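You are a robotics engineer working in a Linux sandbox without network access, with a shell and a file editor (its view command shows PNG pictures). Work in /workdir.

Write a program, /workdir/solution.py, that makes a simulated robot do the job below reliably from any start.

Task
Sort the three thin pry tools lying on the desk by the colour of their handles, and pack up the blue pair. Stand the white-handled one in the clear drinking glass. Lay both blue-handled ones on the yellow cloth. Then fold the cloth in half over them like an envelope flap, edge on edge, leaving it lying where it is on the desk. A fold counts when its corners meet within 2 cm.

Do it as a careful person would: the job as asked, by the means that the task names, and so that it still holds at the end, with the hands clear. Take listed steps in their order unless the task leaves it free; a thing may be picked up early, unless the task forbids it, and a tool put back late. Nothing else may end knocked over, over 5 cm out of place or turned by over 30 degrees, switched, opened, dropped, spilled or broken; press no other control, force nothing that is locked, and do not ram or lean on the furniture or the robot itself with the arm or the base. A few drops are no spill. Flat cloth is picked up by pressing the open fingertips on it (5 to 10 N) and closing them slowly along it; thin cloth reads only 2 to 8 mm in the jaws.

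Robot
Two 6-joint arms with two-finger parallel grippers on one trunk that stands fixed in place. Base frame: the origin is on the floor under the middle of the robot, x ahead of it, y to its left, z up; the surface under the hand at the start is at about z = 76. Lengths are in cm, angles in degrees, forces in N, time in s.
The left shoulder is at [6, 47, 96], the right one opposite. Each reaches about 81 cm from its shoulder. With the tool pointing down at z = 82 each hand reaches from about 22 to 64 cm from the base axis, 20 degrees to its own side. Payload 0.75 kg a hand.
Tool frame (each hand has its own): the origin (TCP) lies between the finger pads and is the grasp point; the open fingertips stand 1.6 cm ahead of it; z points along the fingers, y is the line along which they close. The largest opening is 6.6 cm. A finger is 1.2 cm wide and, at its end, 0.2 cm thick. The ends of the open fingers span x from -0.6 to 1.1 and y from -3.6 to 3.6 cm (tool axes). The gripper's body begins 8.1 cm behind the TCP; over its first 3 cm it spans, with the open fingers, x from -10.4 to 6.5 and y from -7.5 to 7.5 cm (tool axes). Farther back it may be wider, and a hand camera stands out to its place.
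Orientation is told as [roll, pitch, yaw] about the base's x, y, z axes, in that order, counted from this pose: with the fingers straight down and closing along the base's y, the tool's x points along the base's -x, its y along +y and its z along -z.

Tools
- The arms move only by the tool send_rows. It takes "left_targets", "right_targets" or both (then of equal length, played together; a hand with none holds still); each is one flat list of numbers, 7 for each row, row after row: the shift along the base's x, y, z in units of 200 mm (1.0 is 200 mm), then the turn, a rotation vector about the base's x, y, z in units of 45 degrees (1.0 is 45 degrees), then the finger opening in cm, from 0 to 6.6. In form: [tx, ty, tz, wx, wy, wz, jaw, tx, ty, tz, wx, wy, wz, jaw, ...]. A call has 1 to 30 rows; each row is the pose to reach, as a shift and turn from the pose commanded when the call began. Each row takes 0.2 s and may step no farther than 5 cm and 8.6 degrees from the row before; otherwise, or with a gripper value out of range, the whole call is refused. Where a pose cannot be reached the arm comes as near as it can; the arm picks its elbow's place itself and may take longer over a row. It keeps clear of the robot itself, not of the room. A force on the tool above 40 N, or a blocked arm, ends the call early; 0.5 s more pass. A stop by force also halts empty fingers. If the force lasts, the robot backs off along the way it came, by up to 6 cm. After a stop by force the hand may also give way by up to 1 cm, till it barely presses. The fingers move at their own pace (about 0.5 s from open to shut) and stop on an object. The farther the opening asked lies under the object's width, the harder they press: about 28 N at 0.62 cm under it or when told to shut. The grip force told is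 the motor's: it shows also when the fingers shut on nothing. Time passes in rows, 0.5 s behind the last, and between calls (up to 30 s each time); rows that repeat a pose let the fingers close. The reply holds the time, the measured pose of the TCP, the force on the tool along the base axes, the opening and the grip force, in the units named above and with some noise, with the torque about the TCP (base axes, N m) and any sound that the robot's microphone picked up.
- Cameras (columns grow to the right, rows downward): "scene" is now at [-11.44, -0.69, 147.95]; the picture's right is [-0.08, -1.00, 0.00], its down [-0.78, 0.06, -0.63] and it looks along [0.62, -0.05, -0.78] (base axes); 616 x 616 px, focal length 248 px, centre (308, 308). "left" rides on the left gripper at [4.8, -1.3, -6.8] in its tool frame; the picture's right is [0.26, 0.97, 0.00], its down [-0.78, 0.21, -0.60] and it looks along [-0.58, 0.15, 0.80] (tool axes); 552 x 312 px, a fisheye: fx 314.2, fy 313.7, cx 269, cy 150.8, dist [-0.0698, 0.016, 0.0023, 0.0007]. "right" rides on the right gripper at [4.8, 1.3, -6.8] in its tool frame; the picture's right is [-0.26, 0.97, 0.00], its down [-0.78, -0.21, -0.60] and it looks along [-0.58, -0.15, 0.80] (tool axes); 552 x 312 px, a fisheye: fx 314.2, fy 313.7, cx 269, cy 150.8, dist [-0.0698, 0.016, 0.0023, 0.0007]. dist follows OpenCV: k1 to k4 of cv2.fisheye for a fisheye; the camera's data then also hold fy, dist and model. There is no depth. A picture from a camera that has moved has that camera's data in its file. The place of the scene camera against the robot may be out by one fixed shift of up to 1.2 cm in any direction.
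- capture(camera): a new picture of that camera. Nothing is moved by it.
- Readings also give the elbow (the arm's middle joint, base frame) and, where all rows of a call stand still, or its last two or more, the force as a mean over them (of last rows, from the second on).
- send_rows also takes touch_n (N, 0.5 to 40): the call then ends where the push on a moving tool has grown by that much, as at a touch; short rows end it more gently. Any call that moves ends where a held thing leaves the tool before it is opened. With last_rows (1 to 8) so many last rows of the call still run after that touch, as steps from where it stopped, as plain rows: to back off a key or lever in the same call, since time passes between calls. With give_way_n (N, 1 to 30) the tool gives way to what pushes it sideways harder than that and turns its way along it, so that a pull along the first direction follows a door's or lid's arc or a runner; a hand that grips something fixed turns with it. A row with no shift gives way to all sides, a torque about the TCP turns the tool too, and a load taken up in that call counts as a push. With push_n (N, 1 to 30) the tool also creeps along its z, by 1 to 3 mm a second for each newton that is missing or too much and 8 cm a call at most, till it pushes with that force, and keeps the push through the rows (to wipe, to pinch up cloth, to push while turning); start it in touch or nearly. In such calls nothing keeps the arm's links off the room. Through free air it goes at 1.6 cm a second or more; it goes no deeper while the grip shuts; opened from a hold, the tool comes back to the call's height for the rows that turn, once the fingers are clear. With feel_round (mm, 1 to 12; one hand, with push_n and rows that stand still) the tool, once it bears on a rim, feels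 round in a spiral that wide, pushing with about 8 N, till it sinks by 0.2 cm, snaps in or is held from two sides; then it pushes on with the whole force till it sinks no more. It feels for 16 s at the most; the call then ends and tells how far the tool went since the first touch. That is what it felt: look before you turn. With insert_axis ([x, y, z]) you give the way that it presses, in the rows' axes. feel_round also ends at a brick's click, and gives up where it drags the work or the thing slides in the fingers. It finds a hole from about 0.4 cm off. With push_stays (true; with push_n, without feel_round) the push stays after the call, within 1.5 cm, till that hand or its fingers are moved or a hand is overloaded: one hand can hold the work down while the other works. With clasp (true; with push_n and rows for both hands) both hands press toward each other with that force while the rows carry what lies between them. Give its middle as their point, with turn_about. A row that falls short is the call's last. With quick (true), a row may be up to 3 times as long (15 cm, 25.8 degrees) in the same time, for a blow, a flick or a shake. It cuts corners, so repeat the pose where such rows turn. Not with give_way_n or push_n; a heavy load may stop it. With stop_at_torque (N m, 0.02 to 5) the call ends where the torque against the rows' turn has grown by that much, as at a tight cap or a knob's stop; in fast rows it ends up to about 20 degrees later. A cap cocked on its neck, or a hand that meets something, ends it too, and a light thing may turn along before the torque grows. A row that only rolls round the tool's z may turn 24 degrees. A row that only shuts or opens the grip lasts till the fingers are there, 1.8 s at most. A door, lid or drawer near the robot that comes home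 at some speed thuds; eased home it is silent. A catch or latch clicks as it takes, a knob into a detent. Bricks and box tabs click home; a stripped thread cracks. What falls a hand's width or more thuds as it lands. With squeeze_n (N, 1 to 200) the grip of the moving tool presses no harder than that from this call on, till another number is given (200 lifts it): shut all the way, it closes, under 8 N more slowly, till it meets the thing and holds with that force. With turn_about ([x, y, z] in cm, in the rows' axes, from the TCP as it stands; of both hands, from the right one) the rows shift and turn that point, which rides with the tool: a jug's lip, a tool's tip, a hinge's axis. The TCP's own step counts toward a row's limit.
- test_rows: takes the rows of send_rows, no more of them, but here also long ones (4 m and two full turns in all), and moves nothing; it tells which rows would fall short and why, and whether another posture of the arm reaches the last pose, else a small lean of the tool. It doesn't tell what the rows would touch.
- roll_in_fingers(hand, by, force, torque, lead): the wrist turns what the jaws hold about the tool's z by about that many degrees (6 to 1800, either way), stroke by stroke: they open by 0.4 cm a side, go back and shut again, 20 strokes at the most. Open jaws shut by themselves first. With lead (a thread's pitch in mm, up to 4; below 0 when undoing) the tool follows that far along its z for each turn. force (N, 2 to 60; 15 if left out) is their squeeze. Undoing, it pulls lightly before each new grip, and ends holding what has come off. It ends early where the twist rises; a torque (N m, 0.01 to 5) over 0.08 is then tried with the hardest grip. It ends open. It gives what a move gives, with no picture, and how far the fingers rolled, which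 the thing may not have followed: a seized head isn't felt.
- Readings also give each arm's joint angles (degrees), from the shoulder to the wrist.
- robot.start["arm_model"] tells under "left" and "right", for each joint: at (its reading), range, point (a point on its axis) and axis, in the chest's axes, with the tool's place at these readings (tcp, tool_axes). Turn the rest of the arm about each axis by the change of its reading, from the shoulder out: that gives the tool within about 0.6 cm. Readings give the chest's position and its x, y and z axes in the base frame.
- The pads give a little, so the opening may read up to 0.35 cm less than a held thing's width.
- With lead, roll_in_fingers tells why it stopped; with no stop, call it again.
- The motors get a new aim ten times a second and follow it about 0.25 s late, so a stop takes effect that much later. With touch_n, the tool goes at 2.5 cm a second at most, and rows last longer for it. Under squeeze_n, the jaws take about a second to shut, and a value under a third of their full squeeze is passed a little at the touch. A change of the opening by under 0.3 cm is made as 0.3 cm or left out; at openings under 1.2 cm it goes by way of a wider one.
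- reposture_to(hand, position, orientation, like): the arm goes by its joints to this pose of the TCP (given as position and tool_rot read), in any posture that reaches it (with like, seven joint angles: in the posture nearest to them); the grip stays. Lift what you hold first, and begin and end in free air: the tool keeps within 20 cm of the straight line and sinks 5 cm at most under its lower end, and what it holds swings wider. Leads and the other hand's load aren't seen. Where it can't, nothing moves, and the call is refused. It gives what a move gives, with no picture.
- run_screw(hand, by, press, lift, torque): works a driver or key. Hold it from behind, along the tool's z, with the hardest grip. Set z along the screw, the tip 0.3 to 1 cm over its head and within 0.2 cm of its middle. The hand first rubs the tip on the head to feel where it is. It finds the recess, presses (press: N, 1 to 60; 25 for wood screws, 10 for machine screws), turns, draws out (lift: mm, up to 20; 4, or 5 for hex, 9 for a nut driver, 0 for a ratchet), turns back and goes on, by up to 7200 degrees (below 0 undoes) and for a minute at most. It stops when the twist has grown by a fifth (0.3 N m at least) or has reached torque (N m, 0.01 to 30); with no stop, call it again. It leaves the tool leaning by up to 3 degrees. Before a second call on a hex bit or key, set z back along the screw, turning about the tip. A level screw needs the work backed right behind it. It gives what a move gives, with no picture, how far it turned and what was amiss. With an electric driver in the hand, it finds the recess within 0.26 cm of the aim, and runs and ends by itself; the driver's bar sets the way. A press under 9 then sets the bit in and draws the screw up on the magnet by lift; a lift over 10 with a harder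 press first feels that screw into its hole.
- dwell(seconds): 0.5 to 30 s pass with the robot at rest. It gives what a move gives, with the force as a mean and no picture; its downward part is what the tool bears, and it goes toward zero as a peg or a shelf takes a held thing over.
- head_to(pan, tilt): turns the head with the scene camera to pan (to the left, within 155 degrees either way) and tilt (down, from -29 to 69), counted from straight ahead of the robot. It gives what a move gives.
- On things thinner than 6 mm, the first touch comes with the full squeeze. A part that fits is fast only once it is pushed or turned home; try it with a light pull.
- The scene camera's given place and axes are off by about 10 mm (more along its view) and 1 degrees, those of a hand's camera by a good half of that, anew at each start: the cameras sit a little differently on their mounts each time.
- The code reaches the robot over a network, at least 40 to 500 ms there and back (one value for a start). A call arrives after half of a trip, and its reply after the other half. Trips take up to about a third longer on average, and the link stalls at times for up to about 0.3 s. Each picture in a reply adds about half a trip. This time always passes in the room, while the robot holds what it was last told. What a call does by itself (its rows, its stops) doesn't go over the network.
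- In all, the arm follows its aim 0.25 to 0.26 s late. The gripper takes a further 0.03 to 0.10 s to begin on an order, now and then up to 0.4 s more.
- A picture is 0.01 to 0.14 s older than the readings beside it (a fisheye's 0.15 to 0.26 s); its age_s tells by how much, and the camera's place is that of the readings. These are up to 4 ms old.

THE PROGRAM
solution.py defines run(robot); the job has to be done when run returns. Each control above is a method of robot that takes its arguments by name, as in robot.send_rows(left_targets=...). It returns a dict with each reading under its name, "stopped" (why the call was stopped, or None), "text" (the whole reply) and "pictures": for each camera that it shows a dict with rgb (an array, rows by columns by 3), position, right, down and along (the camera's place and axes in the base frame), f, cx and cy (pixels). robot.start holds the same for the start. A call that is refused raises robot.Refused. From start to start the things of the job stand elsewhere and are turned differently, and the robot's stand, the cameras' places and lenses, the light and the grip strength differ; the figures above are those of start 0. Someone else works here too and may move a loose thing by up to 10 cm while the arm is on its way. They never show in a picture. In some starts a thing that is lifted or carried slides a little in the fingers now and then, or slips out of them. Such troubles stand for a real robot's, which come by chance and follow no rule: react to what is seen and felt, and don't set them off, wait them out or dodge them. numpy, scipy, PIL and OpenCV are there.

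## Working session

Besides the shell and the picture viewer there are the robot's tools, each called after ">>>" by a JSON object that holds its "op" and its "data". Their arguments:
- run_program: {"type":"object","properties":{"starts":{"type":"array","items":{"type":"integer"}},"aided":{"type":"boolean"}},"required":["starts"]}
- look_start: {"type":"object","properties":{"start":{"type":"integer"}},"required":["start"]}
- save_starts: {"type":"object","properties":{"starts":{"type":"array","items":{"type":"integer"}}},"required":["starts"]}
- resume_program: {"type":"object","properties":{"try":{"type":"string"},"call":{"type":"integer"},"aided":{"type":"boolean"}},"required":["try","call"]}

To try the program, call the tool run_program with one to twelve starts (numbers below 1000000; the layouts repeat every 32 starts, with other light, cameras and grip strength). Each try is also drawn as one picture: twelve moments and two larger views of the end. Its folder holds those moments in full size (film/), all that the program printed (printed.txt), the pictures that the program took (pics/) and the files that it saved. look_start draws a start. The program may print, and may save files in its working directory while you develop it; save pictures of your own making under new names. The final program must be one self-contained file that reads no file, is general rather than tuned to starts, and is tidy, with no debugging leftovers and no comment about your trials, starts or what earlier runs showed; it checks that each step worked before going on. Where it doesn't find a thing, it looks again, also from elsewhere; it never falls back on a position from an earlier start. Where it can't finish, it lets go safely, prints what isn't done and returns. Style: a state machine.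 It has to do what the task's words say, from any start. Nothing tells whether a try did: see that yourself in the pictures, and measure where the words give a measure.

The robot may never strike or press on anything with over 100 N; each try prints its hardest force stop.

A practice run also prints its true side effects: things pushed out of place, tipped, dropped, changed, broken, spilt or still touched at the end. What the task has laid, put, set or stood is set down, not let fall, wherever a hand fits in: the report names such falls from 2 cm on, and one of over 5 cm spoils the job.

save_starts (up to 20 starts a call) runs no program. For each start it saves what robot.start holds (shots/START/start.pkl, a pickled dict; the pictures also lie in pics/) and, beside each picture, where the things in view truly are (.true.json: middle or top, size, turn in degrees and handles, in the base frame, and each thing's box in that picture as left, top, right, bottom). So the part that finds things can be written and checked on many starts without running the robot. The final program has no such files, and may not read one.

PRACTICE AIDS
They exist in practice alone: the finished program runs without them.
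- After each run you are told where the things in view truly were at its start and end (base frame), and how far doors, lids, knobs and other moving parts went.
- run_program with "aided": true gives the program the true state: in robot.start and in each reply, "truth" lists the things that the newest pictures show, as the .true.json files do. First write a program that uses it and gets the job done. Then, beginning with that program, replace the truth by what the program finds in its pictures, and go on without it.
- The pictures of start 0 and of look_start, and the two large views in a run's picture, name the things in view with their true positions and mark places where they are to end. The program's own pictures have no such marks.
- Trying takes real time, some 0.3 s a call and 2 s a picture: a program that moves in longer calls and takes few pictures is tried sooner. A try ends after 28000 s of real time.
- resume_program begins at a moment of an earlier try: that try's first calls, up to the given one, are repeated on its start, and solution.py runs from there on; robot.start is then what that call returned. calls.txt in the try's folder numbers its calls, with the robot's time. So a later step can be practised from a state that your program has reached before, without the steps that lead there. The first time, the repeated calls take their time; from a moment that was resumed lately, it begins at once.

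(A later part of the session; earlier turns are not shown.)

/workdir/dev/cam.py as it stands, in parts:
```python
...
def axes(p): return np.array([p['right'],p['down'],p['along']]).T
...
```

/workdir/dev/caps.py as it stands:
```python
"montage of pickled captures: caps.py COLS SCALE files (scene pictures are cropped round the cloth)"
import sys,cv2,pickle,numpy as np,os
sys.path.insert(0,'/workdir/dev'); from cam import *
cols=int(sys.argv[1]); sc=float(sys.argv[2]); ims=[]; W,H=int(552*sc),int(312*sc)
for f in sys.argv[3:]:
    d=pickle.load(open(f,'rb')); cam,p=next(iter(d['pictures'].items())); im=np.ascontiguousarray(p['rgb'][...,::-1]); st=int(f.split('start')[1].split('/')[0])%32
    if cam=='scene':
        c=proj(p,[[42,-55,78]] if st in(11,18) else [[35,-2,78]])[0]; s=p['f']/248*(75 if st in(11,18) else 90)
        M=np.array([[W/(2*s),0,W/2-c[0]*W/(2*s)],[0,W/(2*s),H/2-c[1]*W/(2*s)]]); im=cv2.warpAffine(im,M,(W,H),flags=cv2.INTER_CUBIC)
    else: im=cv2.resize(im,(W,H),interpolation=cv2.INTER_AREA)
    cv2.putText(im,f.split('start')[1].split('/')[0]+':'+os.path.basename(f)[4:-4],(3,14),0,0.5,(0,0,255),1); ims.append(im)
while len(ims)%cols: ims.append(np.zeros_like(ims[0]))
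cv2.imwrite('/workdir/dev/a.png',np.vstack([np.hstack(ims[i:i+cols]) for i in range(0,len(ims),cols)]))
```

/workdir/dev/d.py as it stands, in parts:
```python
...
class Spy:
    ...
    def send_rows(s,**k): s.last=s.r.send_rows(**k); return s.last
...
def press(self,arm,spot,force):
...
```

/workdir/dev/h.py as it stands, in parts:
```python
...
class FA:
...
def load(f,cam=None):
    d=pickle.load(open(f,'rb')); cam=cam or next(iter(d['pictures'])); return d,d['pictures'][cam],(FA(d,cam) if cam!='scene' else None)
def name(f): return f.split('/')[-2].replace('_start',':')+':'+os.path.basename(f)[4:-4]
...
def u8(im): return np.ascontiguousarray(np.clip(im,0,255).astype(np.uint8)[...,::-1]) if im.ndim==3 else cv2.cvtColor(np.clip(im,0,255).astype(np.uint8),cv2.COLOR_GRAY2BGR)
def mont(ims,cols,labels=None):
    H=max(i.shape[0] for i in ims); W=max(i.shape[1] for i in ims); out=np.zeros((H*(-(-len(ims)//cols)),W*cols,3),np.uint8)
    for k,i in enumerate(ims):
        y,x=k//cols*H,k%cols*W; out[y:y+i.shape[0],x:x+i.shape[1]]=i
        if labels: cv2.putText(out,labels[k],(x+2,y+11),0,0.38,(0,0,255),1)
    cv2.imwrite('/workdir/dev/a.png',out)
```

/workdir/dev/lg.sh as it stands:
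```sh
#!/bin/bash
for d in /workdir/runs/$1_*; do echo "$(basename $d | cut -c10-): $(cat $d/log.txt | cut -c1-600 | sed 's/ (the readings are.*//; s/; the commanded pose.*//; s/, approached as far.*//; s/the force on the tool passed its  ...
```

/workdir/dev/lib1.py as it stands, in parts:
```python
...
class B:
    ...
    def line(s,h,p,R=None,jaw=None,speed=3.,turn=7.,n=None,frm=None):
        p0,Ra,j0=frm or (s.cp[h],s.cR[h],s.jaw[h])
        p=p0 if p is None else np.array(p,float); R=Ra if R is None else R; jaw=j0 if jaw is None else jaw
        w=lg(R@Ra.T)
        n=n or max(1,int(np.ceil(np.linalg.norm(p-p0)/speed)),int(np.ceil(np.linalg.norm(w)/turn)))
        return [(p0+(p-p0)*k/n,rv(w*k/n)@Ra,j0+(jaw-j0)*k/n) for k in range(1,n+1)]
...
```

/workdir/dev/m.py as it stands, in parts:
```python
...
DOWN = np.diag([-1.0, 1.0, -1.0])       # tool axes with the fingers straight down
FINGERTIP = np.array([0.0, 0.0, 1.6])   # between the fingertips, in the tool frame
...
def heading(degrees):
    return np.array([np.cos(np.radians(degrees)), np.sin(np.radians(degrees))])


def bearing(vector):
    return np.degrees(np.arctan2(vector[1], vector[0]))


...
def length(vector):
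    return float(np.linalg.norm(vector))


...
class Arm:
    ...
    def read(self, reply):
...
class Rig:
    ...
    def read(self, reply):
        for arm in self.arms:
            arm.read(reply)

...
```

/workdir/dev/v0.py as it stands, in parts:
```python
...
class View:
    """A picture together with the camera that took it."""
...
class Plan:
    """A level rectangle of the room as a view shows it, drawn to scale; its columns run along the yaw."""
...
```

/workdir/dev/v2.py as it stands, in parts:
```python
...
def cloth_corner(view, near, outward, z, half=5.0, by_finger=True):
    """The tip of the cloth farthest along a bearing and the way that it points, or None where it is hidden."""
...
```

```bash
cd /workdir && bash dev/lg.sh 029; ls runs/029_start11 runs/029_start21; cat runs/029_start21/calls.txt | tail -30 | cut -c1-220
```

```text
21: 0 z 77.3 76.5 g0.26/-18 g0.35/44 held [3.5 -0.3 2.9] [1.8 0.5 1.9] release_flap: right hand out of reach Done. 
43: 0 z 76.7 76.5 g0.63/-1 held [22.3 -11.7 0.2] [4.2 -0.2 2.] LAID [22.3 -11.7 0.2] [2.9 -1.4 2.5] 25.2 4.1 drag [0.9 0.4] [-2.4 0.5] z 77.1 79.1 g0.5/44 NOLOWNOLOWheld [1.9 -2.4 2.7] [1.7 -0.3 0.9] LAID [0.8 -1.5 0.9] [1.7 -0.3 0.9] 1.9 1.9 drag [-1.3 0.3] [-2.1 0.3] Done. 
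82: 1 z 76.7 76.7 g0.42/-3 held [17. -5.5 0.4] [3.8 1.7 3.6] LAID [17. -5.5 0.4] [1.8 1.7 2.5] 17.9 3.5 drag [1.1 -0.2] [-4.7 -0.] z 77.3 77.0 g0.61/42 held [5.7 -0.3 0.9] [1.8 2.4 1.5] LAID [5.4 -0.6 0.9] [1.8 2.4 1.5] 5.5 3.4 drag [-0.5 0.3] [-4.5 0.3] Done. 
85: 1 z 77.5 76.7 g0.22/-22 g0.47/44 held [3.1 -0.8 3.1] [1.7 0.4 2.2] release_flap: right hand out of reach Done. 
50: 2 peak1=9.5 lift1=0.3 bow1=0.5 z 76.7 76.8 g0.46/-2 held [22.5 -8.7 0.] [3.5 1.6 2.5] LAID [22.5 -8.7 0.] [1.5 0.6 2.1] 24.1 2.7 drag [0.2 -0.4] [-2.5 -0.4] Done. 
75: 3 z 76.7 77.2 g0.44/1 held [20.8 -11.7 0.] [2.8 0.2 2.7] LAID [20.8 -11.6 0.] [2.4 -0.9 1.1] 23.9 2.8 drag [1.4 0.3] [-2.4 0.6] Done. 
11: 4 pinch_corners: the fingers missed the cloth z 76.7 77.2 g0.4/-1 land_flap: a corner slipped out of the fingers z 77.1 79.0 g0.25/44 held [2.4 -2.7 2.8] [1.8 -0.7 0.6] LAID [1.1 -1.3 0.6] [1.8 -0.7 0.6] 1.8 2.1 drag [1.3 0.9] [-3.1 1.] Done. 
18: 5 peak1=9.5 lift1=0.3 bow1=0.5 z 76.7 76.7 g0.48/0 NOLOWheld [21.1 -7.4 0.1] [2.5 1.7 2.] LAID [21.1 -7.4 0.1] [1.2 1.2 1.6] 22.4 2.3 drag [0.1 -0.2] [-1.2 -0.1] Done. 
runs/029_start11:
calls.txt
cap_00_seecloth_scene.pkl
cap_01_seecloth_scene.pkl
cap_02_checkcamera_right.pkl
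cap_03_alignscenecamera_right.pkl
cap_04_viewsround_right.pkl
cap_05_seeglass_right.pkl
cap_06_seeglass_right.pkl
cap_07_checkcloth_scene.pkl
cap_08_pinch_right.pkl
cap_09_pinch_right.pkl
cap_10_pinch_right.pkl
cap_11_press_right.pkl
cap_12_checkcloth_scene.pkl
cap_13_pinch_right.pkl
cap_14_pinch_right.pkl
cap_15_pinch_right.pkl
cap_16_press_right.pkl
cap_17_pinched_right.pkl
cap_18_report_scene.pkl
cap_19_landflap_right.pkl
cap_20_landflap_right.pkl
cap_21_landflap_right.pkl
cap_22_checkcloth_scene.pkl
cap_23_pinch_right.pkl
cap_24_pinch_right.pkl
cap_25_pinch_right.pkl
cap_26_press_right.pkl
cap_27_pinched_right.pkl
cap_28_report_scene.pkl
cap_29_landflap_right.pkl
cap_30_landflap_right.pkl
cap_31_landflap_right.pkl
cap_32_report_scene.pkl
cap_33_report_scene.pkl
cap_34_checkcloth_scene.pkl
film
film.png
log.txt
pics
press.txt
printed.txt
solution.py

runs/029_start21:
calls.txt
cap_00_seecloth_scene.pkl
cap_01_seecloth_scene.pkl
cap_02_checkcamera_right.pkl
cap_03_checkcamera_left.pkl
cap_04_alignscenecamera_left.pkl
cap_05_viewsround_left.pkl
cap_06_seeglass_left.pkl
cap_07_checkcloth_scene.pkl
cap_08_pinch_left.pkl
cap_09_pinch_left.pkl
cap_10_pinch_left.pkl
cap_11_pinch_left.pkl
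cap_12_press_left.pkl
cap_13_pinched_left.pkl
cap_14_pinch_right.pkl
cap_15_pinch_right.pkl
cap_16_pinch_right.pkl
cap_17_press_right.pkl
cap_18_pinched_right.pkl
cap_19_report_scene.pkl
cap_20_landflap_left.pkl
cap_21_landflap_right.pkl
cap_22_landflap_left.pkl
cap_23_landflap_right.pkl
cap_24_landflap_left.pkl
cap_25_landflap_right.pkl
cap_26_report_scene.pkl
cap_27_checkcloth_scene.pkl
film
film.png
log.txt
pics
press.txt
printed.txt
solution.py
108 134.1 s send_rows
109 135.1 s send_rows
110 136.0 s send_rows
111 137.0 s send_rows
112 138.0 s send_rows
113 138.9 s send_rows
114 139.8 s send_rows
115 140.1 s capture
116 141.1 s send_rows
117 141.4 s capture
118 142.4 s send_rows
119 143.4 s send_rows
120 144.3 s send_rows
121 145.2 s send_rows
122 146.2 s send_rows
123 147.1 s send_rows
124 148.1 s send_rows
125 149.0 s send_rows
126 149.2 s capture
127 150.3 s send_rows
128 150.5 s capture
129 151.6 s send_rows
130 152.5 s send_rows
131 152.8 s capture
132 155.6 s send_rows
133 158.5 s send_rows
134 161.3 s send_rows
135 166.4 s send_rows
136 166.7 s capture
137 167.8 s send_rows
```

```bash
cd /workdir && cp solution.py dev/solution_029.py && cat > solution.py <<'EOF'
import numpy as np
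def run(robot):
    s=robot.start
    print(s['right_position'],s['right_tool_rot'],s['right_joint angles'])
    def T(tag,row):
        try: t=robot.test_rows(right_targets=row)['text']
        except robot.Refused as e: t='REF '+str(e)
        print(tag,t[:260])
    T('same',[0,0,0,0,0,0,0])
    T('jaw3',[0,0,0,0,0,0,3])
    T('up',[0,0,0.05,0,0,0,3, 0,0,0.2,0,0,0,3, 0,0,0.4,0,0,0,3])
    T('back',[-0.05,0,0,0,0,0,3,-0.1,0,0,0,0,0,3])
    T('unlean+back',[0,0,0,0,5/45,0,3,-0.05,0,0,0,5/45,0,3,-0.1,0,0,0,5/45,0,3,-0.15,0,0,0,5/45,0,3])
    r=robot.send_rows(right_targets=[0,0,0,0,0,0,0.6,0,0,0,0,0,0,1.2,0,0,0,0,0,0,1.8,0,0,0,0,0,0,2.4,0,0,0,0,0,0,3.0])
    print(r['text'][:400])
EOF
sed -n 125,137p runs/029_start21/calls.txt
```

```text
125 149.0 s send_rows
126 149.2 s capture
127 150.3 s send_rows
128 150.5 s capture
129 151.6 s send_rows
130 152.5 s send_rows
131 152.8 s capture
132 155.6 s send_rows
133 158.5 s send_rows
134 161.3 s send_rows
135 166.4 s send_rows
136 166.7 s capture
137 167.8 s send_rows
```

>>> {"op": "resume_program", "data": {"try": "029_start21", "call": 131}}

```text
start 21: the program ran to its end; ended at 157 s after 6 calls; force stops 0; side effects: cloth is still touched; picture: runs/030_start21/film.png
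truly, at the start (base frame, cm): pry tool middle [30.3, 24.0, 76.4], turned -90.0 degrees; beaker top [49.1, 15.3, 77.2], turned -165.0 degrees; pry tool middle [30.3, 19.0, 76.4], turned -90.0 degrees; microfibre cloth middle [40.3, -7.3, 76.3], its own corners [[23.8, 9.7, 76.3], [23.5, -22.7, 76.4], [55.8, -23.5, 76.5], [56.0, 8.7, 76.7]], 100% lying open; pry tool middle [30.3, 14.0, 76.4], turned -90.0 degrees; right desk area top [40.2, -7.2, 76.0], turned -90.0 degrees; coin button middle [67.9, 27.0, 87.5], slid to -0.0 (shut 0.0, open 0.3); rinsing glass middle [49.1, 15.3, 80.6], turned -165.0 degrees; task lamp switch middle [54.6, -26.2, 78.8], slid to 0.0 (shut 0.0, open 0.7); nippers handle middle [60.3, 46.7, 76.7], turned to -0.0 degrees (shut 0.0, open 14.0); joystick middle [66.9, 14.8, 89.3], turned to -0.0 degrees (shut 0.0, open -12.0); blue nippers middle [63.2, 45.8, 76.7], turned -129.0 degrees; circuit board middle [65.9, 39.8, 76.9], turned -38.0 degrees; screen link lead middle [78.6, 31.4, 98.8]; video plug middle [69.1, 42.5, 76.8], turned -38.0 degrees; board power plug middle [70.2, 40.9, 76.7], turned -38.0 degrees
truly, at the end (base frame, cm): pry tool middle [30.3, 24.0, 76.4], turned -90.0 degrees; beaker top [48.8, 15.4, 77.2], turned -169.0 degrees; pry tool middle [30.3, 19.0, 76.4], turned -90.0 degrees; microfibre cloth middle [31.7, -4.1, 76.7], its own corners [[23.0, 11.3, 76.4], [25.7, -20.8, 76.4], [23.1, -18.5, 76.4], [26.7, 10.7, 78.3]], 51% lying open; pry tool middle [30.3, 14.0, 76.4], turned -90.0 degrees; right desk area top [40.2, -7.2, 76.0], turned -90.0 degrees; rinsing glass middle [48.8, 15.4, 80.6], turned -169.0 degrees; task lamp switch middle [54.6, -26.2, 78.8], slid to 0.0 (shut 0.0, open 0.7); start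 button middle [64.6, 7.4, 81.1], slid to -0.0 (shut 0.0, open 0.3); joystick middle [66.9, 14.8, 89.3], turned to -0.0 degrees (shut 0.0, open -12.0)
truly, parts that move: coin button slides from 0 (shut) to 3 (open) mm: -0 at the start, -0 to -0 on the way, -0 at the end; task lamp switch slides from 0 (shut) to 7 (open) mm: 0 at the start, 0 to 0 on the way, 0 at the end; nippers handle turns from 0 (shut) to 14 (open) degrees: -0 at the start, -0 to -0 on the way, -0 at the end; joystick turns from 0 (shut) to -12 (open) degrees: -0 at the start, -0 to -0 on the way, -0 at the end; select button slides from 0 (shut) to 3 (open) mm: -0 at the start, -0 to -0 on the way, -0 at the end; b button slides from 0 (shut) to 3 (open) mm: -0 at the start, -0 to -0 on the way, -0 at the end; a button slides from 0 (shut) to 3 (open) mm: -0 at the start, -0 to -0 on the way, -0 at the end; r button slides from 0 (shut) to 3 (open) mm: -0 at the start, -0 to -0 on the way, -0 at the end
[26.88, -21.15, 79.87] [-5.3, 0.3, 122.1] [52.3, 14.5, 0.0, 128.0, -4.0, 32.7, -66.6]
same every row is in reach
jaw3 every row is in reach
up every row is in reach
back every row is in reach
unlean+back every row is in reach
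time_s: 156.6
left_position: [26.45, 10.25, 78.98]
left_tool_rot: [4.0, 1.5, -123.9]
left_ft_force: [-0.2, -4.1, 3.2]
left_mean force: [1.13, -6.43, 3.5]
left_wrist_torque: [-0.48, -0.12, 0.07]
left_finger_gap: 0.23
left_finger_force: 28.3
left_joint angles: [62.5, 28.1, 0.0, 105.6, -4.7, 43.6, -58.2]
left_elbow: [15.0, 29.8, 119.6]
right_position: [26.66, -20.4, 79.89]
right_tool_rot: [-6.4, -0.6
```

```bash
cd /workdir && python3 - <<'EOF'
import pickle
d=pickle.load(open('shots/0/start.pkl','rb'))
for k,v in d['arm_model']['right'].items(): print(k,v)
EOF
sed -i "s/print(r\['text'\]\[:400\])/print(r['text'][380:])/" solution.py; cat runs/030_start21/calls.txt | tail -8; cat runs/029_start21/log.txt
```

```text
at [54.99, 31.7, 0.0, 54.75, -0.03, 94.49, 54.96]
range [[-175.0, 175.0], [-104.0, 70.0], [0.0, 0.0], [2.0, 178.0], [-175.0, 175.0], [-105.0, 126.0], [-175.0, 175.0]]
point [[6.0, -47.0, -4.81], [6.0, -47.0, 0.0], [6.0, -47.0, 0.0], [17.95, -29.94, 22.39], [29.4, -13.59, 23.63], [35.13, -5.41, 24.25], [35.03, -5.56, 13.78]]
axis [[0.0, 0.0, 1.0], [-0.8191, 0.5737, 0.0], [0.0, 0.0, 0.0], [-0.8191, 0.5737, 0.0], [0.5726, 0.8175, 0.062], [-0.8191, 0.5737, -0.0005], [-0.009, -0.0137, -0.9999]]
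slides [False, False, False, False, False, False, False]
tcp [34.96, -5.69, 4.28]
tool_axes [[-1.0, 0.0003, 0.0082], [0.0002, 0.9999, -0.0137], [-0.0082, -0.0137, -0.9999]]
130 152.5 s send_rows
131 152.8 s capture
132 153.1 s test_rows
133 153.3 s test_rows
134 153.6 s test_rows
135 153.8 s test_rows
136 154.1 s test_rows
137 156.6 s send_rows
0 
z 77.3 76.5 g0.26/-18 g0.35/44 held [ 3.5 -0.3  2.9] [1.8 0.5 1.9] release_flap: right hand out of reach, approached as far as the arm can
Done.
```

View /workdir/runs/030_start21/film.png

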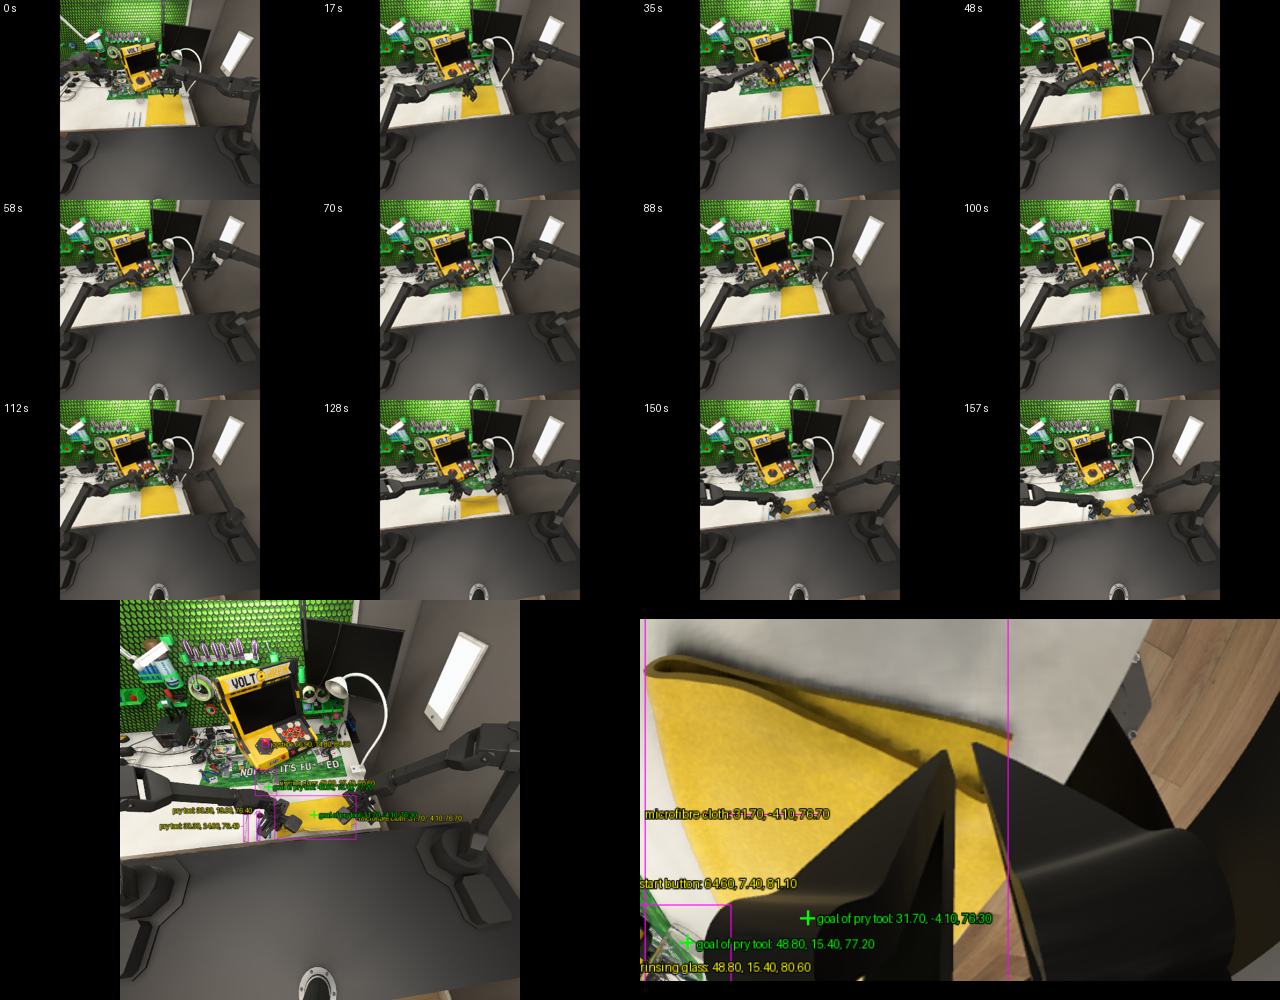

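>>> {"op": "resume_program", "data": {"try": "029_start21", "call": 131}}

```text
start 21: the program ran to its end; ended at 157 s after 6 calls; force stops 0; side effects: cloth is still touched; picture: runs/031_start21/film.png
truly, at the start (base frame, cm): pry tool middle [30.3, 24.0, 76.4], turned -90.0 degrees; beaker top [49.1, 15.3, 77.2], turned -165.0 degrees; pry tool middle [30.3, 19.0, 76.4], turned -90.0 degrees; microfibre cloth middle [40.3, -7.3, 76.3], its own corners [[23.8, 9.7, 76.3], [23.5, -22.7, 76.4], [55.8, -23.5, 76.5], [56.0, 8.7, 76.7]], 100% lying open; pry tool middle [30.3, 14.0, 76.4], turned -90.0 degrees; right desk area top [40.2, -7.2, 76.0], turned -90.0 degrees; coin button middle [67.9, 27.0, 87.5], slid to -0.0 (shut 0.0, open 0.3); rinsing glass middle [49.1, 15.3, 80.6], turned -165.0 degrees; task lamp switch middle [54.6, -26.2, 78.8], slid to 0.0 (shut 0.0, open 0.7); nippers handle middle [60.3, 46.7, 76.7], turned to -0.0 degrees (shut 0.0, open 14.0); joystick middle [66.9, 14.8, 89.3], turned to -0.0 degrees (shut 0.0, open -12.0); blue nippers middle [63.2, 45.8, 76.7], turned -129.0 degrees; circuit board middle [65.9, 39.8, 76.9], turned -38.0 degrees; screen link lead middle [78.6, 31.4, 98.8]; video plug middle [69.1, 42.5, 76.8], turned -38.0 degrees; board power plug middle [70.2, 40.9, 76.7], turned -38.0 degrees
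truly, at the end (base frame, cm): pry tool middle [30.3, 24.0, 76.4], turned -90.0 degrees; beaker top [48.8, 15.4, 77.2], turned -169.0 degrees; pry tool middle [30.3, 19.0, 76.4], turned -90.0 degrees; microfibre cloth middle [31.7, -4.1, 76.7], its own corners [[23.0, 11.3, 76.4], [25.7, -20.8, 76.4], [23.1, -18.5, 76.4], [26.7, 10.7, 78.3]], 51% lying open; pry tool middle [30.3, 14.0, 76.4], turned -90.0 degrees; right desk area top [40.2, -7.2, 76.0], turned -90.0 degrees; rinsing glass middle [48.8, 15.4, 80.6], turned -169.0 degrees; task lamp switch middle [54.6, -26.2, 78.8], slid to 0.0 (shut 0.0, open 0.7); start button middle [64.6, 7.4, 81.1], slid to -0.0 (shut 0.0, open 0.3); joystick middle [66.9, 14.8, 89.3], turned to -0.0 degrees (shut 0.0, open -12.0)
truly, parts that move: coin button slides from 0 (shut) to 3 (open) mm: -0 at the start, -0 to -0 on the way, -0 at the end; task lamp switch slides from 0 (shut) to 7 (open) mm: 0 at the start, 0 to 0 on the way, 0 at the end; nippers handle turns from 0 (shut) to 14 (open) degrees: -0 at the start, -0 to -0 on the way, -0 at the end; joystick turns from 0 (shut) to -12 (open) degrees: -0 at the start, -0 to -0 on the way, -0 at the end; start button slides from 0 (shut) to 3 (open) mm: -0 at the start, -0 to -0 on the way, -0 at the end
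[26.88, -21.15, 79.87] [-5.3, 0.3, 122.1] [52.3, 14.5, 0.0, 128.0, -4.0, 32.7, -66.6]
same every row is in reach
jaw3 every row is in reach
up every row is in reach
back every row is in reach
unlean+back every row is in reach
ool_rot: [-6.4, -0.6, 122.4]
right_ft_force: [0.1, 2.6, -0.9]
right_mean force: [0.61, 3.25, -1.77]
right_wrist_torque: [0.29, -0.15, -0.06]
right_finger_gap: 0.7
right_finger_force: 0.0
right_joint angles: [53.2, 14.5, 0.0, 128.0, -3.4, 31.4, -66.4]
right_elbow: [14.01, -36.4, 123.61]
right hand out of reach, approached as far as the arm can: row 1 (row 1: the arm can't take that pose from this posture; short by 0.0 cm and 5.0 degrees)
right joints allow a turn about the tool's z of: [240.0, -110.0]
chest position: [-0.01, -0.0, 96.01]
chest axes: [[1.0, 0.0, 0.0], [0.0, 1.0, 0.0], [0.0, 0.0, 1.0]]
head pan, tilt: [-6.9, 54.0]
```

```bash
cd /workdir && python3 - <<'EOF'
import pickle,glob,numpy as np
np.set_printoptions(precision=1,suppress=True)
for f in sorted(glob.glob('runs/029_start11/cap_*'))[8:]:
    d=pickle.load(open(f,'rb')); c=[np.array(t['own_corners']) for t in d.get('truth',[]) if 'cloth' in t['name']]
    print(f.split('cap_')[1][:-4],d['right_position'],d['right_finger_gap'],c[0][1] if c else '',c[0][2] if c else '')
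EOF
python3 dev/caps.py 3 0.75 runs/029_start11/cap_{10,11,16,17,19,21}_*
```

```text
08_pinch_right [43.65, -82.9, 89.3] 6.6 [ 21.8 -61.   76.4] [ 44.1 -84.4  76.5]
09_pinch_right [44.08, -83.72, 81.31] 2.64 [ 21.8 -61.   76.4] [ 44.1 -84.4  76.5]
10_pinch_right [44.85, -83.23, 79.83] 2.64 [ 21.8 -61.   76.4] [ 44.1 -84.4  76.5]
11_press_right [45.12, -83.28, 78.85] 3.29 [ 21.8 -61.   76.4] [ 44.1 -84.4  76.5]
12_checkcloth_scene [32.15, -32.57, 105.38] 6.39 [ 21.8 -61.   76.4] [ 44.1 -84.4  76.5]
13_pinch_right [43.8, -83.33, 90.37] 6.39 [ 21.8 -61.   76.4] [ 44.1 -84.4  76.5]
14_pinch_right [43.97, -83.81, 81.57] 2.6 [ 21.8 -61.   76.4] [ 44.1 -84.4  76.5]
15_pinch_right [44.89, -83.29, 79.63] 2.6 [ 21.8 -61.   76.4] [ 44.1 -84.4  76.5]
16_press_right [45.65, -83.41, 78.45] 3.38 [ 21.8 -61.   76.4] [ 44.1 -84.4  76.5]
17_pinched_right [45.74, -83.17, 78.14] 0.4 [ 22.  -61.9  76.4] [ 44.2 -83.6  77.2]
18_report_scene [45.74, -83.17, 78.14] 0.4 [ 22.  -61.9  76.4] [ 44.2 -83.6  77.2]
19_landflap_right [29.6, -65.49, 86.98] 0.12 [ 20.7 -59.4  76.4] [ 29.  -67.5  86.2]
20_landflap_right [24.29, -62.06, 83.57] 0.12 [ 20.6 -59.4  76.4] [ 23.7 -64.1  82.8]
21_landflap_right [23.09, -60.11, 80.66] 0.12 [ 20.6 -59.3  76.4] [ 22.3 -62.1  80. ]
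22_checkcloth_scene [32.12, -32.66, 105.59] 6.6 [ 20.5 -59.   76.4] [ 21.  -61.5  78.1]
23_pinch_right [49.94, -64.94, 90.47] 6.6 [ 20.5 -59.   76.4] [ 21.  -61.5  78.1]
24_pinch_right [51.45, -66.86, 81.38] 2.64 [ 20.5 -59.   76.4] [ 21.  -61.5  78.1]
25_pinch_right [51.64, -65.99, 79.46] 2.64 [ 20.5 -59.   76.4] [ 21.  -61.5  78.1]
26_press_right [52.16, -65.98, 77.89] 3.56 [ 20.5 -59.   76.4] [ 21.  -61.5  78.1]
27_pinched_right [52.28, -65.94, 77.88] 0.25 [ 20.5 -59.   76.4] [ 21.9 -63.   79. ]
28_report_scene [52.28, -65.94, 77.88] 0.25 [ 20.5 -59.   76.4] [ 21.9 -63.   79. ]
29_landflap_right [45.31, -49.26, 86.51] 0.25 [ 20.5 -59.   76.4] [ 21.2 -60.8  77. ]
30_landflap_right [45.67, -46.67, 83.69] 0.25 [ 20.5 -59.   76.4] [ 21.2 -60.8  77. ]
31_landflap_right [46.11, -43.72, 80.49] 0.25 [ 20.5 -59.   76.4] [ 21.2 -60.9  77. ]
32_report_scene [46.7, -42.55, 79.92] 0.25 [ 20.6 -59.   76.4] [ 21.4 -60.8  77. ]
33_report_scene [46.51, -42.54, 86.36] 3.01 [ 20.6 -59.   76.4] [ 21.4 -60.8  77. ]
34_checkcloth_scene [32.7, -32.37, 105.03] 6.6 [ 20.6 -59.   76.4] [ 21.4 -60.8  77. ]
```

View /workdir/dev/a.png

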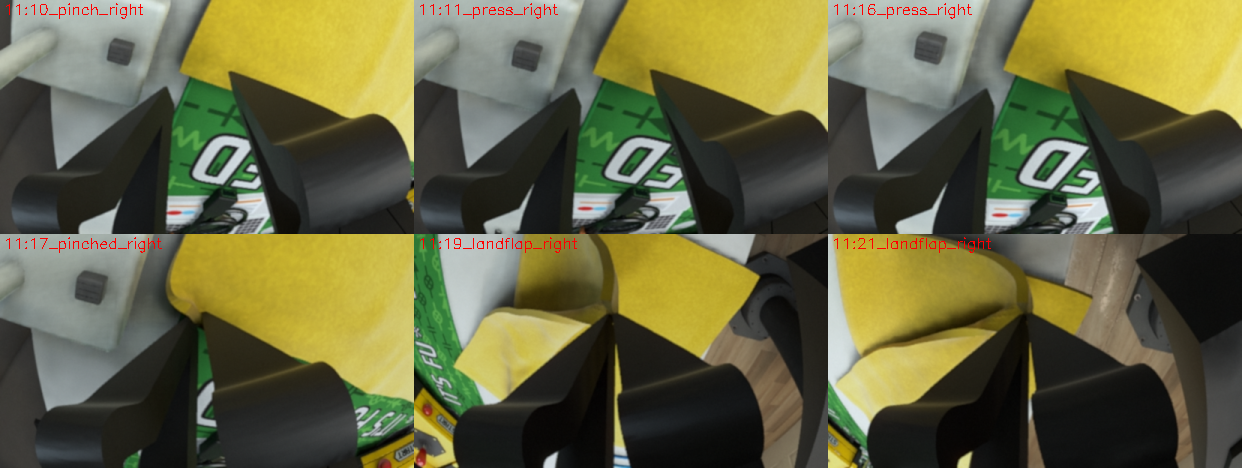

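```bash
cd /workdir && cat runs/029_start11/press.txt | head -50; grep -A16 '^left' runs/029_start85/press.txt | head -40
```

```text
right [ 45.  -83.3  76.4] yaw -1 lean 0
[[  0.17  -0.1    1.32  -0.23   6.22  -4.3    3.78]
 [  0.14  -0.02   1.24  -0.06  13.32 -10.18   5.8 ]
 [  0.16   0.06   1.07   0.02  17.19 -13.09   7.28]
 [  0.18   0.06   1.04   0.24  16.99 -11.91   9.36]
 [  0.18   0.06   1.01   0.46  16.77 -10.23  10.44]
 [  0.2    0.04   0.98   0.68  14.96  -8.17  12.53]
 [  0.2    0.04   0.97   0.92  16.3   -7.84  13.35]
 [  0.2    0.05   0.96   1.16  16.43  -6.85  14.65]
 [  0.21   0.07   0.93   1.38  16.73  -5.57  16.69]
 [  0.22   0.06   0.93   1.63  16.78  -4.41  18.19]
 [  0.23   0.08   0.92   1.87  18.03  -4.68  18.41]
 [  0.23   0.07   0.9    2.1   17.95  -3.79  20.75]
 [  0.24   0.05   0.89   2.34  17.96  -2.31  23.29]
 [  0.24   0.04   0.88   2.58  14.18   1.05  25.12]
 [  0.24   0.01   0.87   2.82  16.68  -0.7   27.88]
 [  0.26  -0.02   0.85   3.05  12.24   3.91  30.05]]
right [ 45.  -83.3  76.4] yaw -1 lean 0
[[ -0.16   0.09   1.34   0.88  -6.18   5.47   5.09]
 [  0.05   0.11   1.03   0.82 -14.82  13.95   5.26]
 [  0.11   0.08   0.98   1.02 -15.09  15.52   6.39]
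 [  0.14   0.07   0.92   1.21  -9.69  11.26   8.21]
 [  0.27  -0.01   0.86   1.4   -3.38   7.17   9.91]
 [  0.31  -0.03   0.82   1.61  -4.91   8.27  11.33]
 [  0.42  -0.1    0.72   1.76   0.28   3.87  12.03]
 [  0.49  -0.13   0.69   1.98  -1.33   5.62  13.95]
 [  0.6   -0.13   0.57   2.11  -8.49  12.07  15.03]
 [  0.68  -0.15   0.45   2.24  -4.66   9.73  16.82]]
right [ 52.  -65.9  76.4] yaw 44 lean 0
[[  0.     0.02   1.42   0.83 -12.76   4.9    4.36]
 [  0.04   0.02   1.21   0.87 -11.73   4.56   4.31]
 [  0.14  -0.04   0.99   0.9   -7.08   3.35   4.23]
 [  0.26  -0.06   0.9    1.06   2.64  -1.12   4.97]
 [  0.11  -0.04   0.68   1.09   3.78  -1.47   5.07]
 [  0.14  -0.03   0.46   1.12   3.57  -1.45   5.18]
 [  0.14  -0.03   0.27   1.18   3.69  -1.18   5.35]
 [  0.13  -0.03  -0.01   1.15   4.28  -1.13   6.37]
 [  0.16  -0.04  -0.06   1.35   4.85  -2.09   8.26]
 [  0.19  -0.06  -0.1    1.56   1.12  -0.4   11.15]
 [  0.22  -0.08  -0.11   1.8   -2.48   0.96  13.49]]
left [56.9  7.7 76.4] yaw -22 lean 18
[[ 0.08  0.01  1.4  -0.22 -9.11  8.13  3.16]
 [ 0.11 -0.09  1.38  0.    2.53 -1.4   4.47]
 [ 0.09 -0.09  1.15  0.02  9.31 -6.99  4.33]
 [-0.03 -0.02  0.75 -0.13 10.26 -7.75  3.64]
 [-0.11  0.04  0.48 -0.15  7.82 -5.93  3.68]
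 [-0.08  0.02  0.42  0.04  4.42 -3.69  4.12]
 [-0.07  0.01  0.29  0.16  0.23  0.58  5.13]
 [-0.04 -0.02  0.17  0.29 -3.52  3.65  6.7 ]
 [ 0.01 -0.09  0.12  0.5   2.25 -1.37  7.87]
 [ 0.02 -0.1   0.1   0.73 -6.72  5.82  9.57]]
right [ 56.2 -21.5  76.4] yaw 44 lean 0
[[-0.    0.04  1.19  0.63 -3.37 -2.32  4.79]
 [-0.02  0.02  0.86  0.55 -0.28 -0.32  4.75]
 [-0.03  0.03  0.67  0.61 -3.88 -2.02  4.99]
 [-0.03  0.03  0.45  0.64 -2.32 -1.42  4.94]
 [-0.01  0.02  0.27  0.71 -2.58 -1.42  5.2 ]
```

```bash
cd /workdir && python3 - <<'EOF'
import glob,re,numpy as np
for f in sorted(glob.glob('runs/02[6789]_*/press.txt')):
    t=open(f).read(); out=[]
    for m in re.finditer(r'(left|right) \[([^\]]*)\] yaw (\S+) lean (\S+)\n(\[\[.*?\]\])',t,re.S):
        L=np.array([[float(x) for x in r.replace('[','').replace(']','').split()] for r in m.group(5).split('\n')])
        out.append(f"{m.group(1)[0]}{m.group(3)}: n{len(L)} {L[-1,0]:+.1f},{L[-1,1]:+.1f},z{L[-1,2]:+.2f} F{L[-1,6]-L[:,6].min():.0f}")
    print(f[5:-10],' | '.join(out))
EOF
```

```text
027_start0 l-45: n10 +0.4,-0.2,z+0.74 F9 | r45: n10 +0.1,+0.1,z-0.06 F8
027_start1 l-46: n7 -0.0,+0.0,z+0.55 F8 | r44: n9 +0.2,+0.1,z+0.01 F7
027_start11 r-2: n11 +0.7,-0.1,z+0.56 F13
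027_start18 r0: n7 +0.1,-0.2,z+0.11 F6 | r38: n9 +0.2,-0.0,z-0.14 F9
027_start2 l-46: n12 +0.1,-0.1,z+0.53 F9 | r44: n10 +0.1,-0.0,z+0.02 F8
027_start20 l-45: n8 +0.0,-0.0,z+0.20 F8 | r45: n8 +0.2,+0.1,z+0.14 F9
027_start21 r45: n7 +0.1,+0.1,z+0.14 F6 | r84: n12 +0.3,+0.2,z+0.04 F10
027_start43 r-1: n14 +0.6,+0.0,z+0.41 F14 | r44: n10 +0.1,+0.0,z-0.11 F8
027_start50 r-2: n10 +0.2,-0.0,z+0.11 F10
027_start53 r44: n8 +0.1,+0.2,z+0.09 F6 | r87: n9 +0.1,+0.2,z+0.11 F6
028_start11 r-0: n12 +0.5,-0.0,z+0.66 F14
028_start18 r0: n10 +0.1,-0.1,z+0.10 F8 | r32: n10 +0.1,-0.0,z-0.14 F7
028_start21 l-21: n10 +0.2,-0.2,z+0.13 F8 | r45: n7 -0.2,-0.1,z+0.09 F6
028_start43 r-3: n10 +0.5,+0.1,z+0.65 F12
028_start50 r-2: n7 +0.1,+0.0,z+0.08 F7 | r43: n8 -0.0,-0.1,z-0.14 F6
028_start53 l-26: n8 -0.2,+0.0,z+0.16 F6 | r44: n8 +0.2,+0.2,z+0.10 F6
028_start75 r-0: n12 +0.5,+0.1,z+0.61 F14 | r45: n10 +0.4,-0.2,z+0.08 F8
028_start82 r-0: n7 +0.2,-0.3,z+0.10 F7 | r31: n10 +0.1,-0.0,z-0.10 F8
028_start85 l-26: n10 +0.1,-0.1,z+0.10 F7 | r44: n8 +0.2,+0.1,z+0.05 F8
029_start11 r-1: n16 +0.3,-0.0,z+0.85 F26 | r-1: n10 +0.7,-0.1,z+0.45 F12 | r44: n11 +0.2,-0.1,z-0.11 F9
029_start18 r0: n7 +0.1,-0.1,z+0.11 F6
029_start21 l-18: n8 -0.1,-0.1,z+0.31 F6 | r44: n10 +0.0,+0.1,z+0.11 F8
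029_start43 r-1: n10 +0.5,-0.0,z+0.56 F10 | r44: n12 +0.0,-0.1,z-0.16 F10
029_start50 r-2: n8 +0.1,+0.1,z+0.08 F8
029_start75 r1: n12 +0.6,-0.1,z+0.44 F13
029_start82 r-3: n9 +0.2,-0.2,z+0.12 F9 | r42: n13 +0.2,+0.0,z+0.21 F10
029_start85 l-22: n10 +0.0,-0.1,z+0.10 F6 | r44: n8 +0.1,+0.1,z+0.08 F6
```

```bash
cd /workdir && cat dev/h.py; cat > dev/c1.py <<'EOF'
import sys,glob,pickle,numpy as np
exec(''.join(open(f'/workdir/dev/{n}.py').read() for n in('m','v0','v1','v2')))
np.set_printoptions(precision=2,suppress=True)
def state(d,side):
    tcp=np.array(d[side+'_position']); R=Rotation.from_euler('xyz',d[side+'_tool_rot'],degrees=True).as_matrix()@DOWN
    return tcp,R,View(d['pictures'][side],R@d['cal'][side])
for D in sys.argv[1:]:
    fs=sorted(glob.glob(D+'/cap_*'))
    for i,f in enumerate(fs):
        if '_press_' not in f: continue
        side=f.split('_')[-1][:-4]; out=[]
        for g in (fs[i-2],fs[i-1],f):
            d=pickle.load(open(g,'rb')); tcp,R,v=state(d,side); tip=tcp+R@FINGERTIP
            C=[np.array(t['own_corners']) for t in d['truth'] if 'cloth' in t['name']][0]; c=min(C,key=lambda c:length(c-tip))
            o=R[:2,1]*np.sign(R[:2,1]@(c[:2]-C.mean(0)[:2])); 
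            z=76.4 if g!=f else min(tip[2],(tip+R@[0.7,0,0])[2])
            r=cloth_corner(v,tip[:2]+o,bearing(o),z,3.5,False)
            lat=-heading(bearing(-R[:2,0]))
            out.append('none' if r is None else f"gap{d[side+'_finger_gap']/2-(r[0]-tip[:2])@o/length(o):+.2f} lat{(r[0]-tip[:2])@lat:+.2f}")
        e=pickle.load(open(fs[i+1],'rb')); 
        print(D[9:],side[0],' | '.join(out),f'z{tip[2]:.2f} cal',d['cal'][side],'true-read',(c[:2]-r[0]) if r else '', 'g',e[side+'_finger_gap'])
EOF
python3 dev/c1.py runs/029_*
```

```text
"harness: loads m.py + v*.py and captures"
import pickle,glob,os,sys,json,time
exec(''.join(open(f'/workdir/dev/{n}.py').read() for n in ('m','v0','v1','v2') if os.path.exists(f'/workdir/dev/{n}.py')))
np.set_printoptions(precision=2, suppress=True, linewidth=200)
class FA:
    def __init__(s,d,side):
        s.side=side; s.aim=pose((0,0),0,0); Arm.read(s,d)
def load(f,cam=None):
    d=pickle.load(open(f,'rb')); cam=cam or next(iter(d['pictures'])); return d,d['pictures'][cam],(FA(d,cam) if cam!='scene' else None)
def name(f): return f.split('/')[-2].replace('_start',':')+':'+os.path.basename(f)[4:-4]
_cal={}
def cal(run,side):
    if (run,side) not in _cal:
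        S=[]
        for f in sorted(glob.glob(f'{run}/cap_*_{side}.pkl')):
            d,p,a=load(f)
            if a.gap>6:
                s=camera_shift(View(p),a)
                if s is not None: S.append(s)
        _cal[run,side]=np.median(S,0) if S else np.zeros(3)
    return _cal[run,side]
def view(f):
    d,p,a=load(f)
    return d,(View(p,a.axes@cal(os.path.dirname(f),a.side)) if a else View(p)),a
def u8(im): return np.ascontiguousarray(np.clip(im,0,255).astype(np.uint8)[...,::-1]) if im.ndim==3 else cv2.cvtColor(np.clip(im,0,255).astype(np.uint8),cv2.COLOR_GRAY2BGR)
def mont(ims,cols,labels=None):
    H=max(i.shape[0] for i in ims); W=max(i.shape[1] for i in ims); out=np.zeros((H*(-(-len(ims)//cols)),W*cols,3),np.uint8)
    for k,i in enumerate(ims):
        y,x=k//cols*H,k%cols*W; out[y:y+i.shape[0],x:x+i.shape[1]]=i
        if labels: cv2.putText(out,labels[k],(x+2,y+11),0,0.38,(0,0,255),1)
    cv2.imwrite('/workdir/dev/a.png',out)
start11 r gap+0.83 lat-0.38 | gap+0.18 lat+0.15 | gap+0.86 lat+0.86 z77.25 cal [ 0.18  0.1  -0.27] true-read [-0.26 -0.29] g 6.39
start11 r gap+0.91 lat-0.48 | gap+0.27 lat+0.16 | gap+0.85 lat+1.09 z76.85 cal [ 0.18  0.1  -0.27] true-read [-0.5  -0.12] g 0.4
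start11 r gap+0.73 lat-0.49 | gap+0.13 lat-0.02 | gap+0.89 lat+0.15 z76.29 cal [ 0.18  0.1  -0.27] true-read [-0.82 -0.57] g 0.25
start18 r gap+0.39 lat-0.30 | gap+0.09 lat+0.24 | gap+0.70 lat+0.15 z76.51 cal [-1.76  0.27  0.56] true-read [-0.71 -0.16] g 0.48
start21 l gap+0.55 lat+0.31 | gap+0.14 lat+0.31 | gap+0.60 lat+0.41 z76.71 cal [ 0.11 -0.17 -1.15] true-read [-0.99 -0.07] g 0.26
start21 r gap+0.04 lat+0.42 | gap+0.24 lat+0.12 | gap+0.65 lat+0.29 z76.51 cal [ 0.36 -0.14 -0.07] true-read [-0.63 -0.33] g 0.35
start43 r gap+0.91 lat-0.56 | gap+0.07 lat-0.04 | gap+0.73 lat+0.76 z76.96 cal [-1.44 -0.02 -0.01] true-read [-0.54 -0.24] g 0.63
start43 r gap+0.68 lat-0.42 | gap+0.19 lat-0.01 | gap+0.75 lat-0.16 z76.24 cal [-1.44 -0.02 -0.01] true-read [-0.73 -0.59] g 0.5
start50 r gap+0.37 lat+0.27 | gap+0.22 lat+0.23 | gap+0.56 lat+0.17 z76.48 cal [ 0.63 -0.2  -1.49] true-read [-0.61 -0.13] g 0.46
start75 r gap+0.86 lat-0.46 | gap+0.07 lat-0.13 | gap+0.77 lat+1.01 z76.84 cal [-0.84  0.05 -0.04] true-read [-0.5  -0.13] g 0.44
start82 r gap+0.61 lat-0.25 | gap+0.11 lat+0.32 | gap+0.81 lat+0.33 z76.52 cal [-0.09  0.61 -0.64] true-read [-0.83 -0.12] g 0.42
start82 r gap+0.69 lat-0.89 | gap+0.26 lat+1.12 | gap+0.75 lat+1.10 z76.61 cal [-0.09  0.61 -0.64] true-read [-0.22  5.5 ] g 0.61
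start85 l gap+0.36 lat+0.13 | gap+0.32 lat+0.35 | gap+0.67 lat+0.01 z76.50 cal [-0.9   0.09  0.55] true-read [-1.17 -0.02] g 0.22
start85 r gap+0.31 lat+0.35 | gap+0.21 lat+0.27 | gap+0.73 lat+0.32 z76.48 cal [ 0.22  0.02 -0.33] true-read [-0.59 -0.36] g 0.47
```

```bash
cd /workdir && python3 - <<'EOF'
import json,glob,numpy as np
np.set_printoptions(precision=1,suppress=True)
for s in (0,1,11,18,21,25):
    for f in glob.glob(f'shots/{s}/pics/*scene.true.json'):
        T=json.load(open(f)); T=T if isinstance(T,list) else T.get('things',T)
        c=[np.array(t['own_corners']) for t in T if 'cloth' in t['name']][0]
        for t in T:
            if 'lamp' in t['name']: print(s,t['name'],{k:v for k,v in t.items() if k not in('name','box')},c[2])
EOF
python3 - <<'EOF'
import os; os.chdir('/workdir')
exec(open('dev/h.py').read())
ims=[];L=[]
for f in ['029_start11/cap_08_pinch_right','029_start18/cap_08_pinch_right','029_start21/cap_14_pinch_right']:
    g=glob.glob('runs/'+f.split('cap')[0]+'cap_*_pinch_right.pkl'); g.sort(); d=pickle.load(open(g[0],'rb')); a=FA(d,'right'); v=View(d['pictures']['right'],a.axes@d['cal']['right'])
    c=[np.array(t['own_corners']) for t in d['truth'] if 'cloth' in t['name']][0][2]; yaw=-45 if c[1]<-40 else 0
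    for z in (76.4,78.5):
        p=Plan(v,c[:2],6,z,0.04,yaw-90); im=u8(p.rgb)[::-1].copy(); n=len(p.along)//2
        for k in range(-6,7): cv2.line(im,(n+25*k,n-3),(n+25*k,n+3),(0,0,255),1); cv2.line(im,(n-3,n+25*k),(n+3,n+25*k),(0,0,255),1)
        ims.append(im); L.append(f.split('/')[0]+f' z{z}')
mont(ims[::2]+ims[1::2],3,L[::2]+L[1::2])
EOF
```

```text
0 task lamp switch {'centre': [54.6, -26.2, 78.8], 'handles': [[54.6, -26.2, 78.9]], 'moves': 'slides', 'axis': [1.0, 0.0, 0.0], 'now': 0.0, 'shut_open': [0.0, 0.7]} [ 55.8 -23.5  76.5]
1 task lamp switch {'centre': [54.6, -26.2, 78.8], 'handles': [[54.6, -26.2, 78.9]], 'moves': 'slides', 'axis': [1.0, 0.0, 0.0], 'now': 0.0, 'shut_open': [0.0, 0.7]} [ 55.8 -23.5  76.5]
21 task lamp switch {'centre': [54.6, -26.2, 78.8], 'handles': [[54.6, -26.2, 78.9]], 'moves': 'slides', 'axis': [1.0, 0.0, 0.0], 'now': 0.0, 'shut_open': [0.0, 0.7]} [ 55.8 -23.5  76.5]
```

View /workdir/dev/a.png

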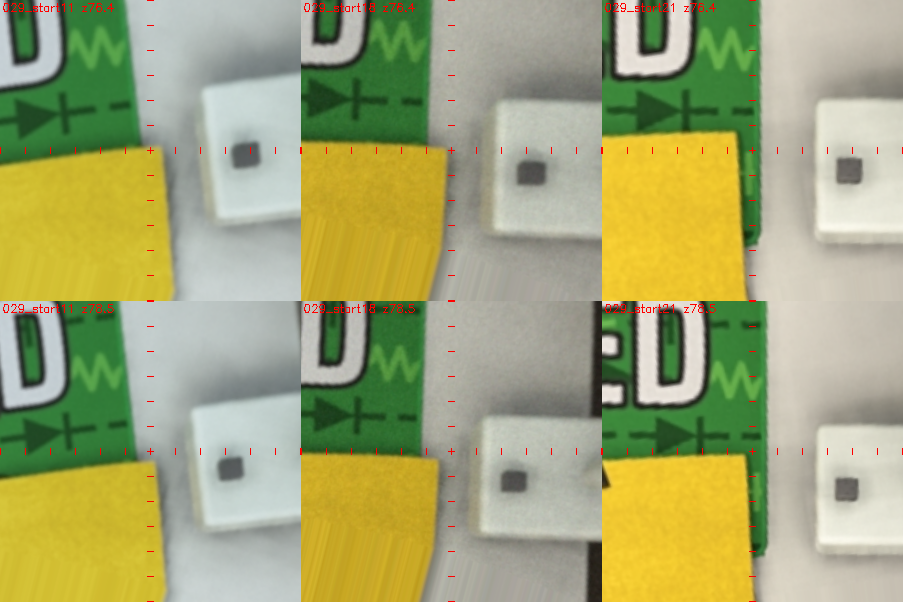

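```bash
cd /workdir && cat > dev/pl.py <<'EOF'
"plan views of scene captures in the cloth frame with true corners: pl.py COLS files"
import os,sys; os.chdir('/workdir'); exec(open('dev/h.py').read())
ims=[];L=[]
for f in sys.argv[2:]:
    d=pickle.load(open(f,'rb')); cam,p=next(iter(d['pictures'].items())); v=View(p); st=int(f.split('start')[1].split('/')[0])%32
    one=st in(11,18); yaw=-45 if one else 0; c=np.array([40.5,-57.5]) if one else np.array([34.,-7-5*(st==25)])
    P=Plan(v,c,(22,16),76.8,0.14,yaw-90); im=u8(P.rgb)[::-1].copy()
    for t in d.get('truth') or []:
        if 'cloth' in t['name']:
            for k,q in enumerate(np.array(t['own_corners'])):
                o=q[:2]-c; cv2.circle(im,(int((o@heading(yaw-90)+22)/0.14),int((16-o@heading(yaw))/0.14)),2,(0,0,255) if k>1 else (255,0,0),-1)
    ims.append(im); L.append(name(f))
mont(ims,int(sys.argv[1]),L)
EOF
ls runs/029_start{43,50,75,82,18}/cap_*checkcloth*; python3 dev/pl.py 4 runs/029_start43/cap_*checkcloth* runs/029_start82/cap_*checkcloth* $(for s in 50 75 18; do ls runs/029_start$s/cap_*checkcloth* | tail -1; done) runs/029_start11/cap_{22,34}*
```

```text
runs/029_start18/cap_05_checkcloth_scene.pkl
runs/029_start18/cap_17_checkcloth_scene.pkl
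runs/029_start43/cap_07_checkcloth_scene.pkl
runs/029_start43/cap_19_checkcloth_scene.pkl
runs/029_start43/cap_31_checkcloth_scene.pkl
runs/029_start50/cap_06_checkcloth_scene.pkl
runs/029_start50/cap_18_checkcloth_scene.pkl
runs/029_start75/cap_07_checkcloth_scene.pkl
runs/029_start75/cap_19_checkcloth_scene.pkl
runs/029_start82/cap_06_checkcloth_scene.pkl
runs/029_start82/cap_18_checkcloth_scene.pkl
runs/029_start82/cap_30_checkcloth_scene.pkl
```

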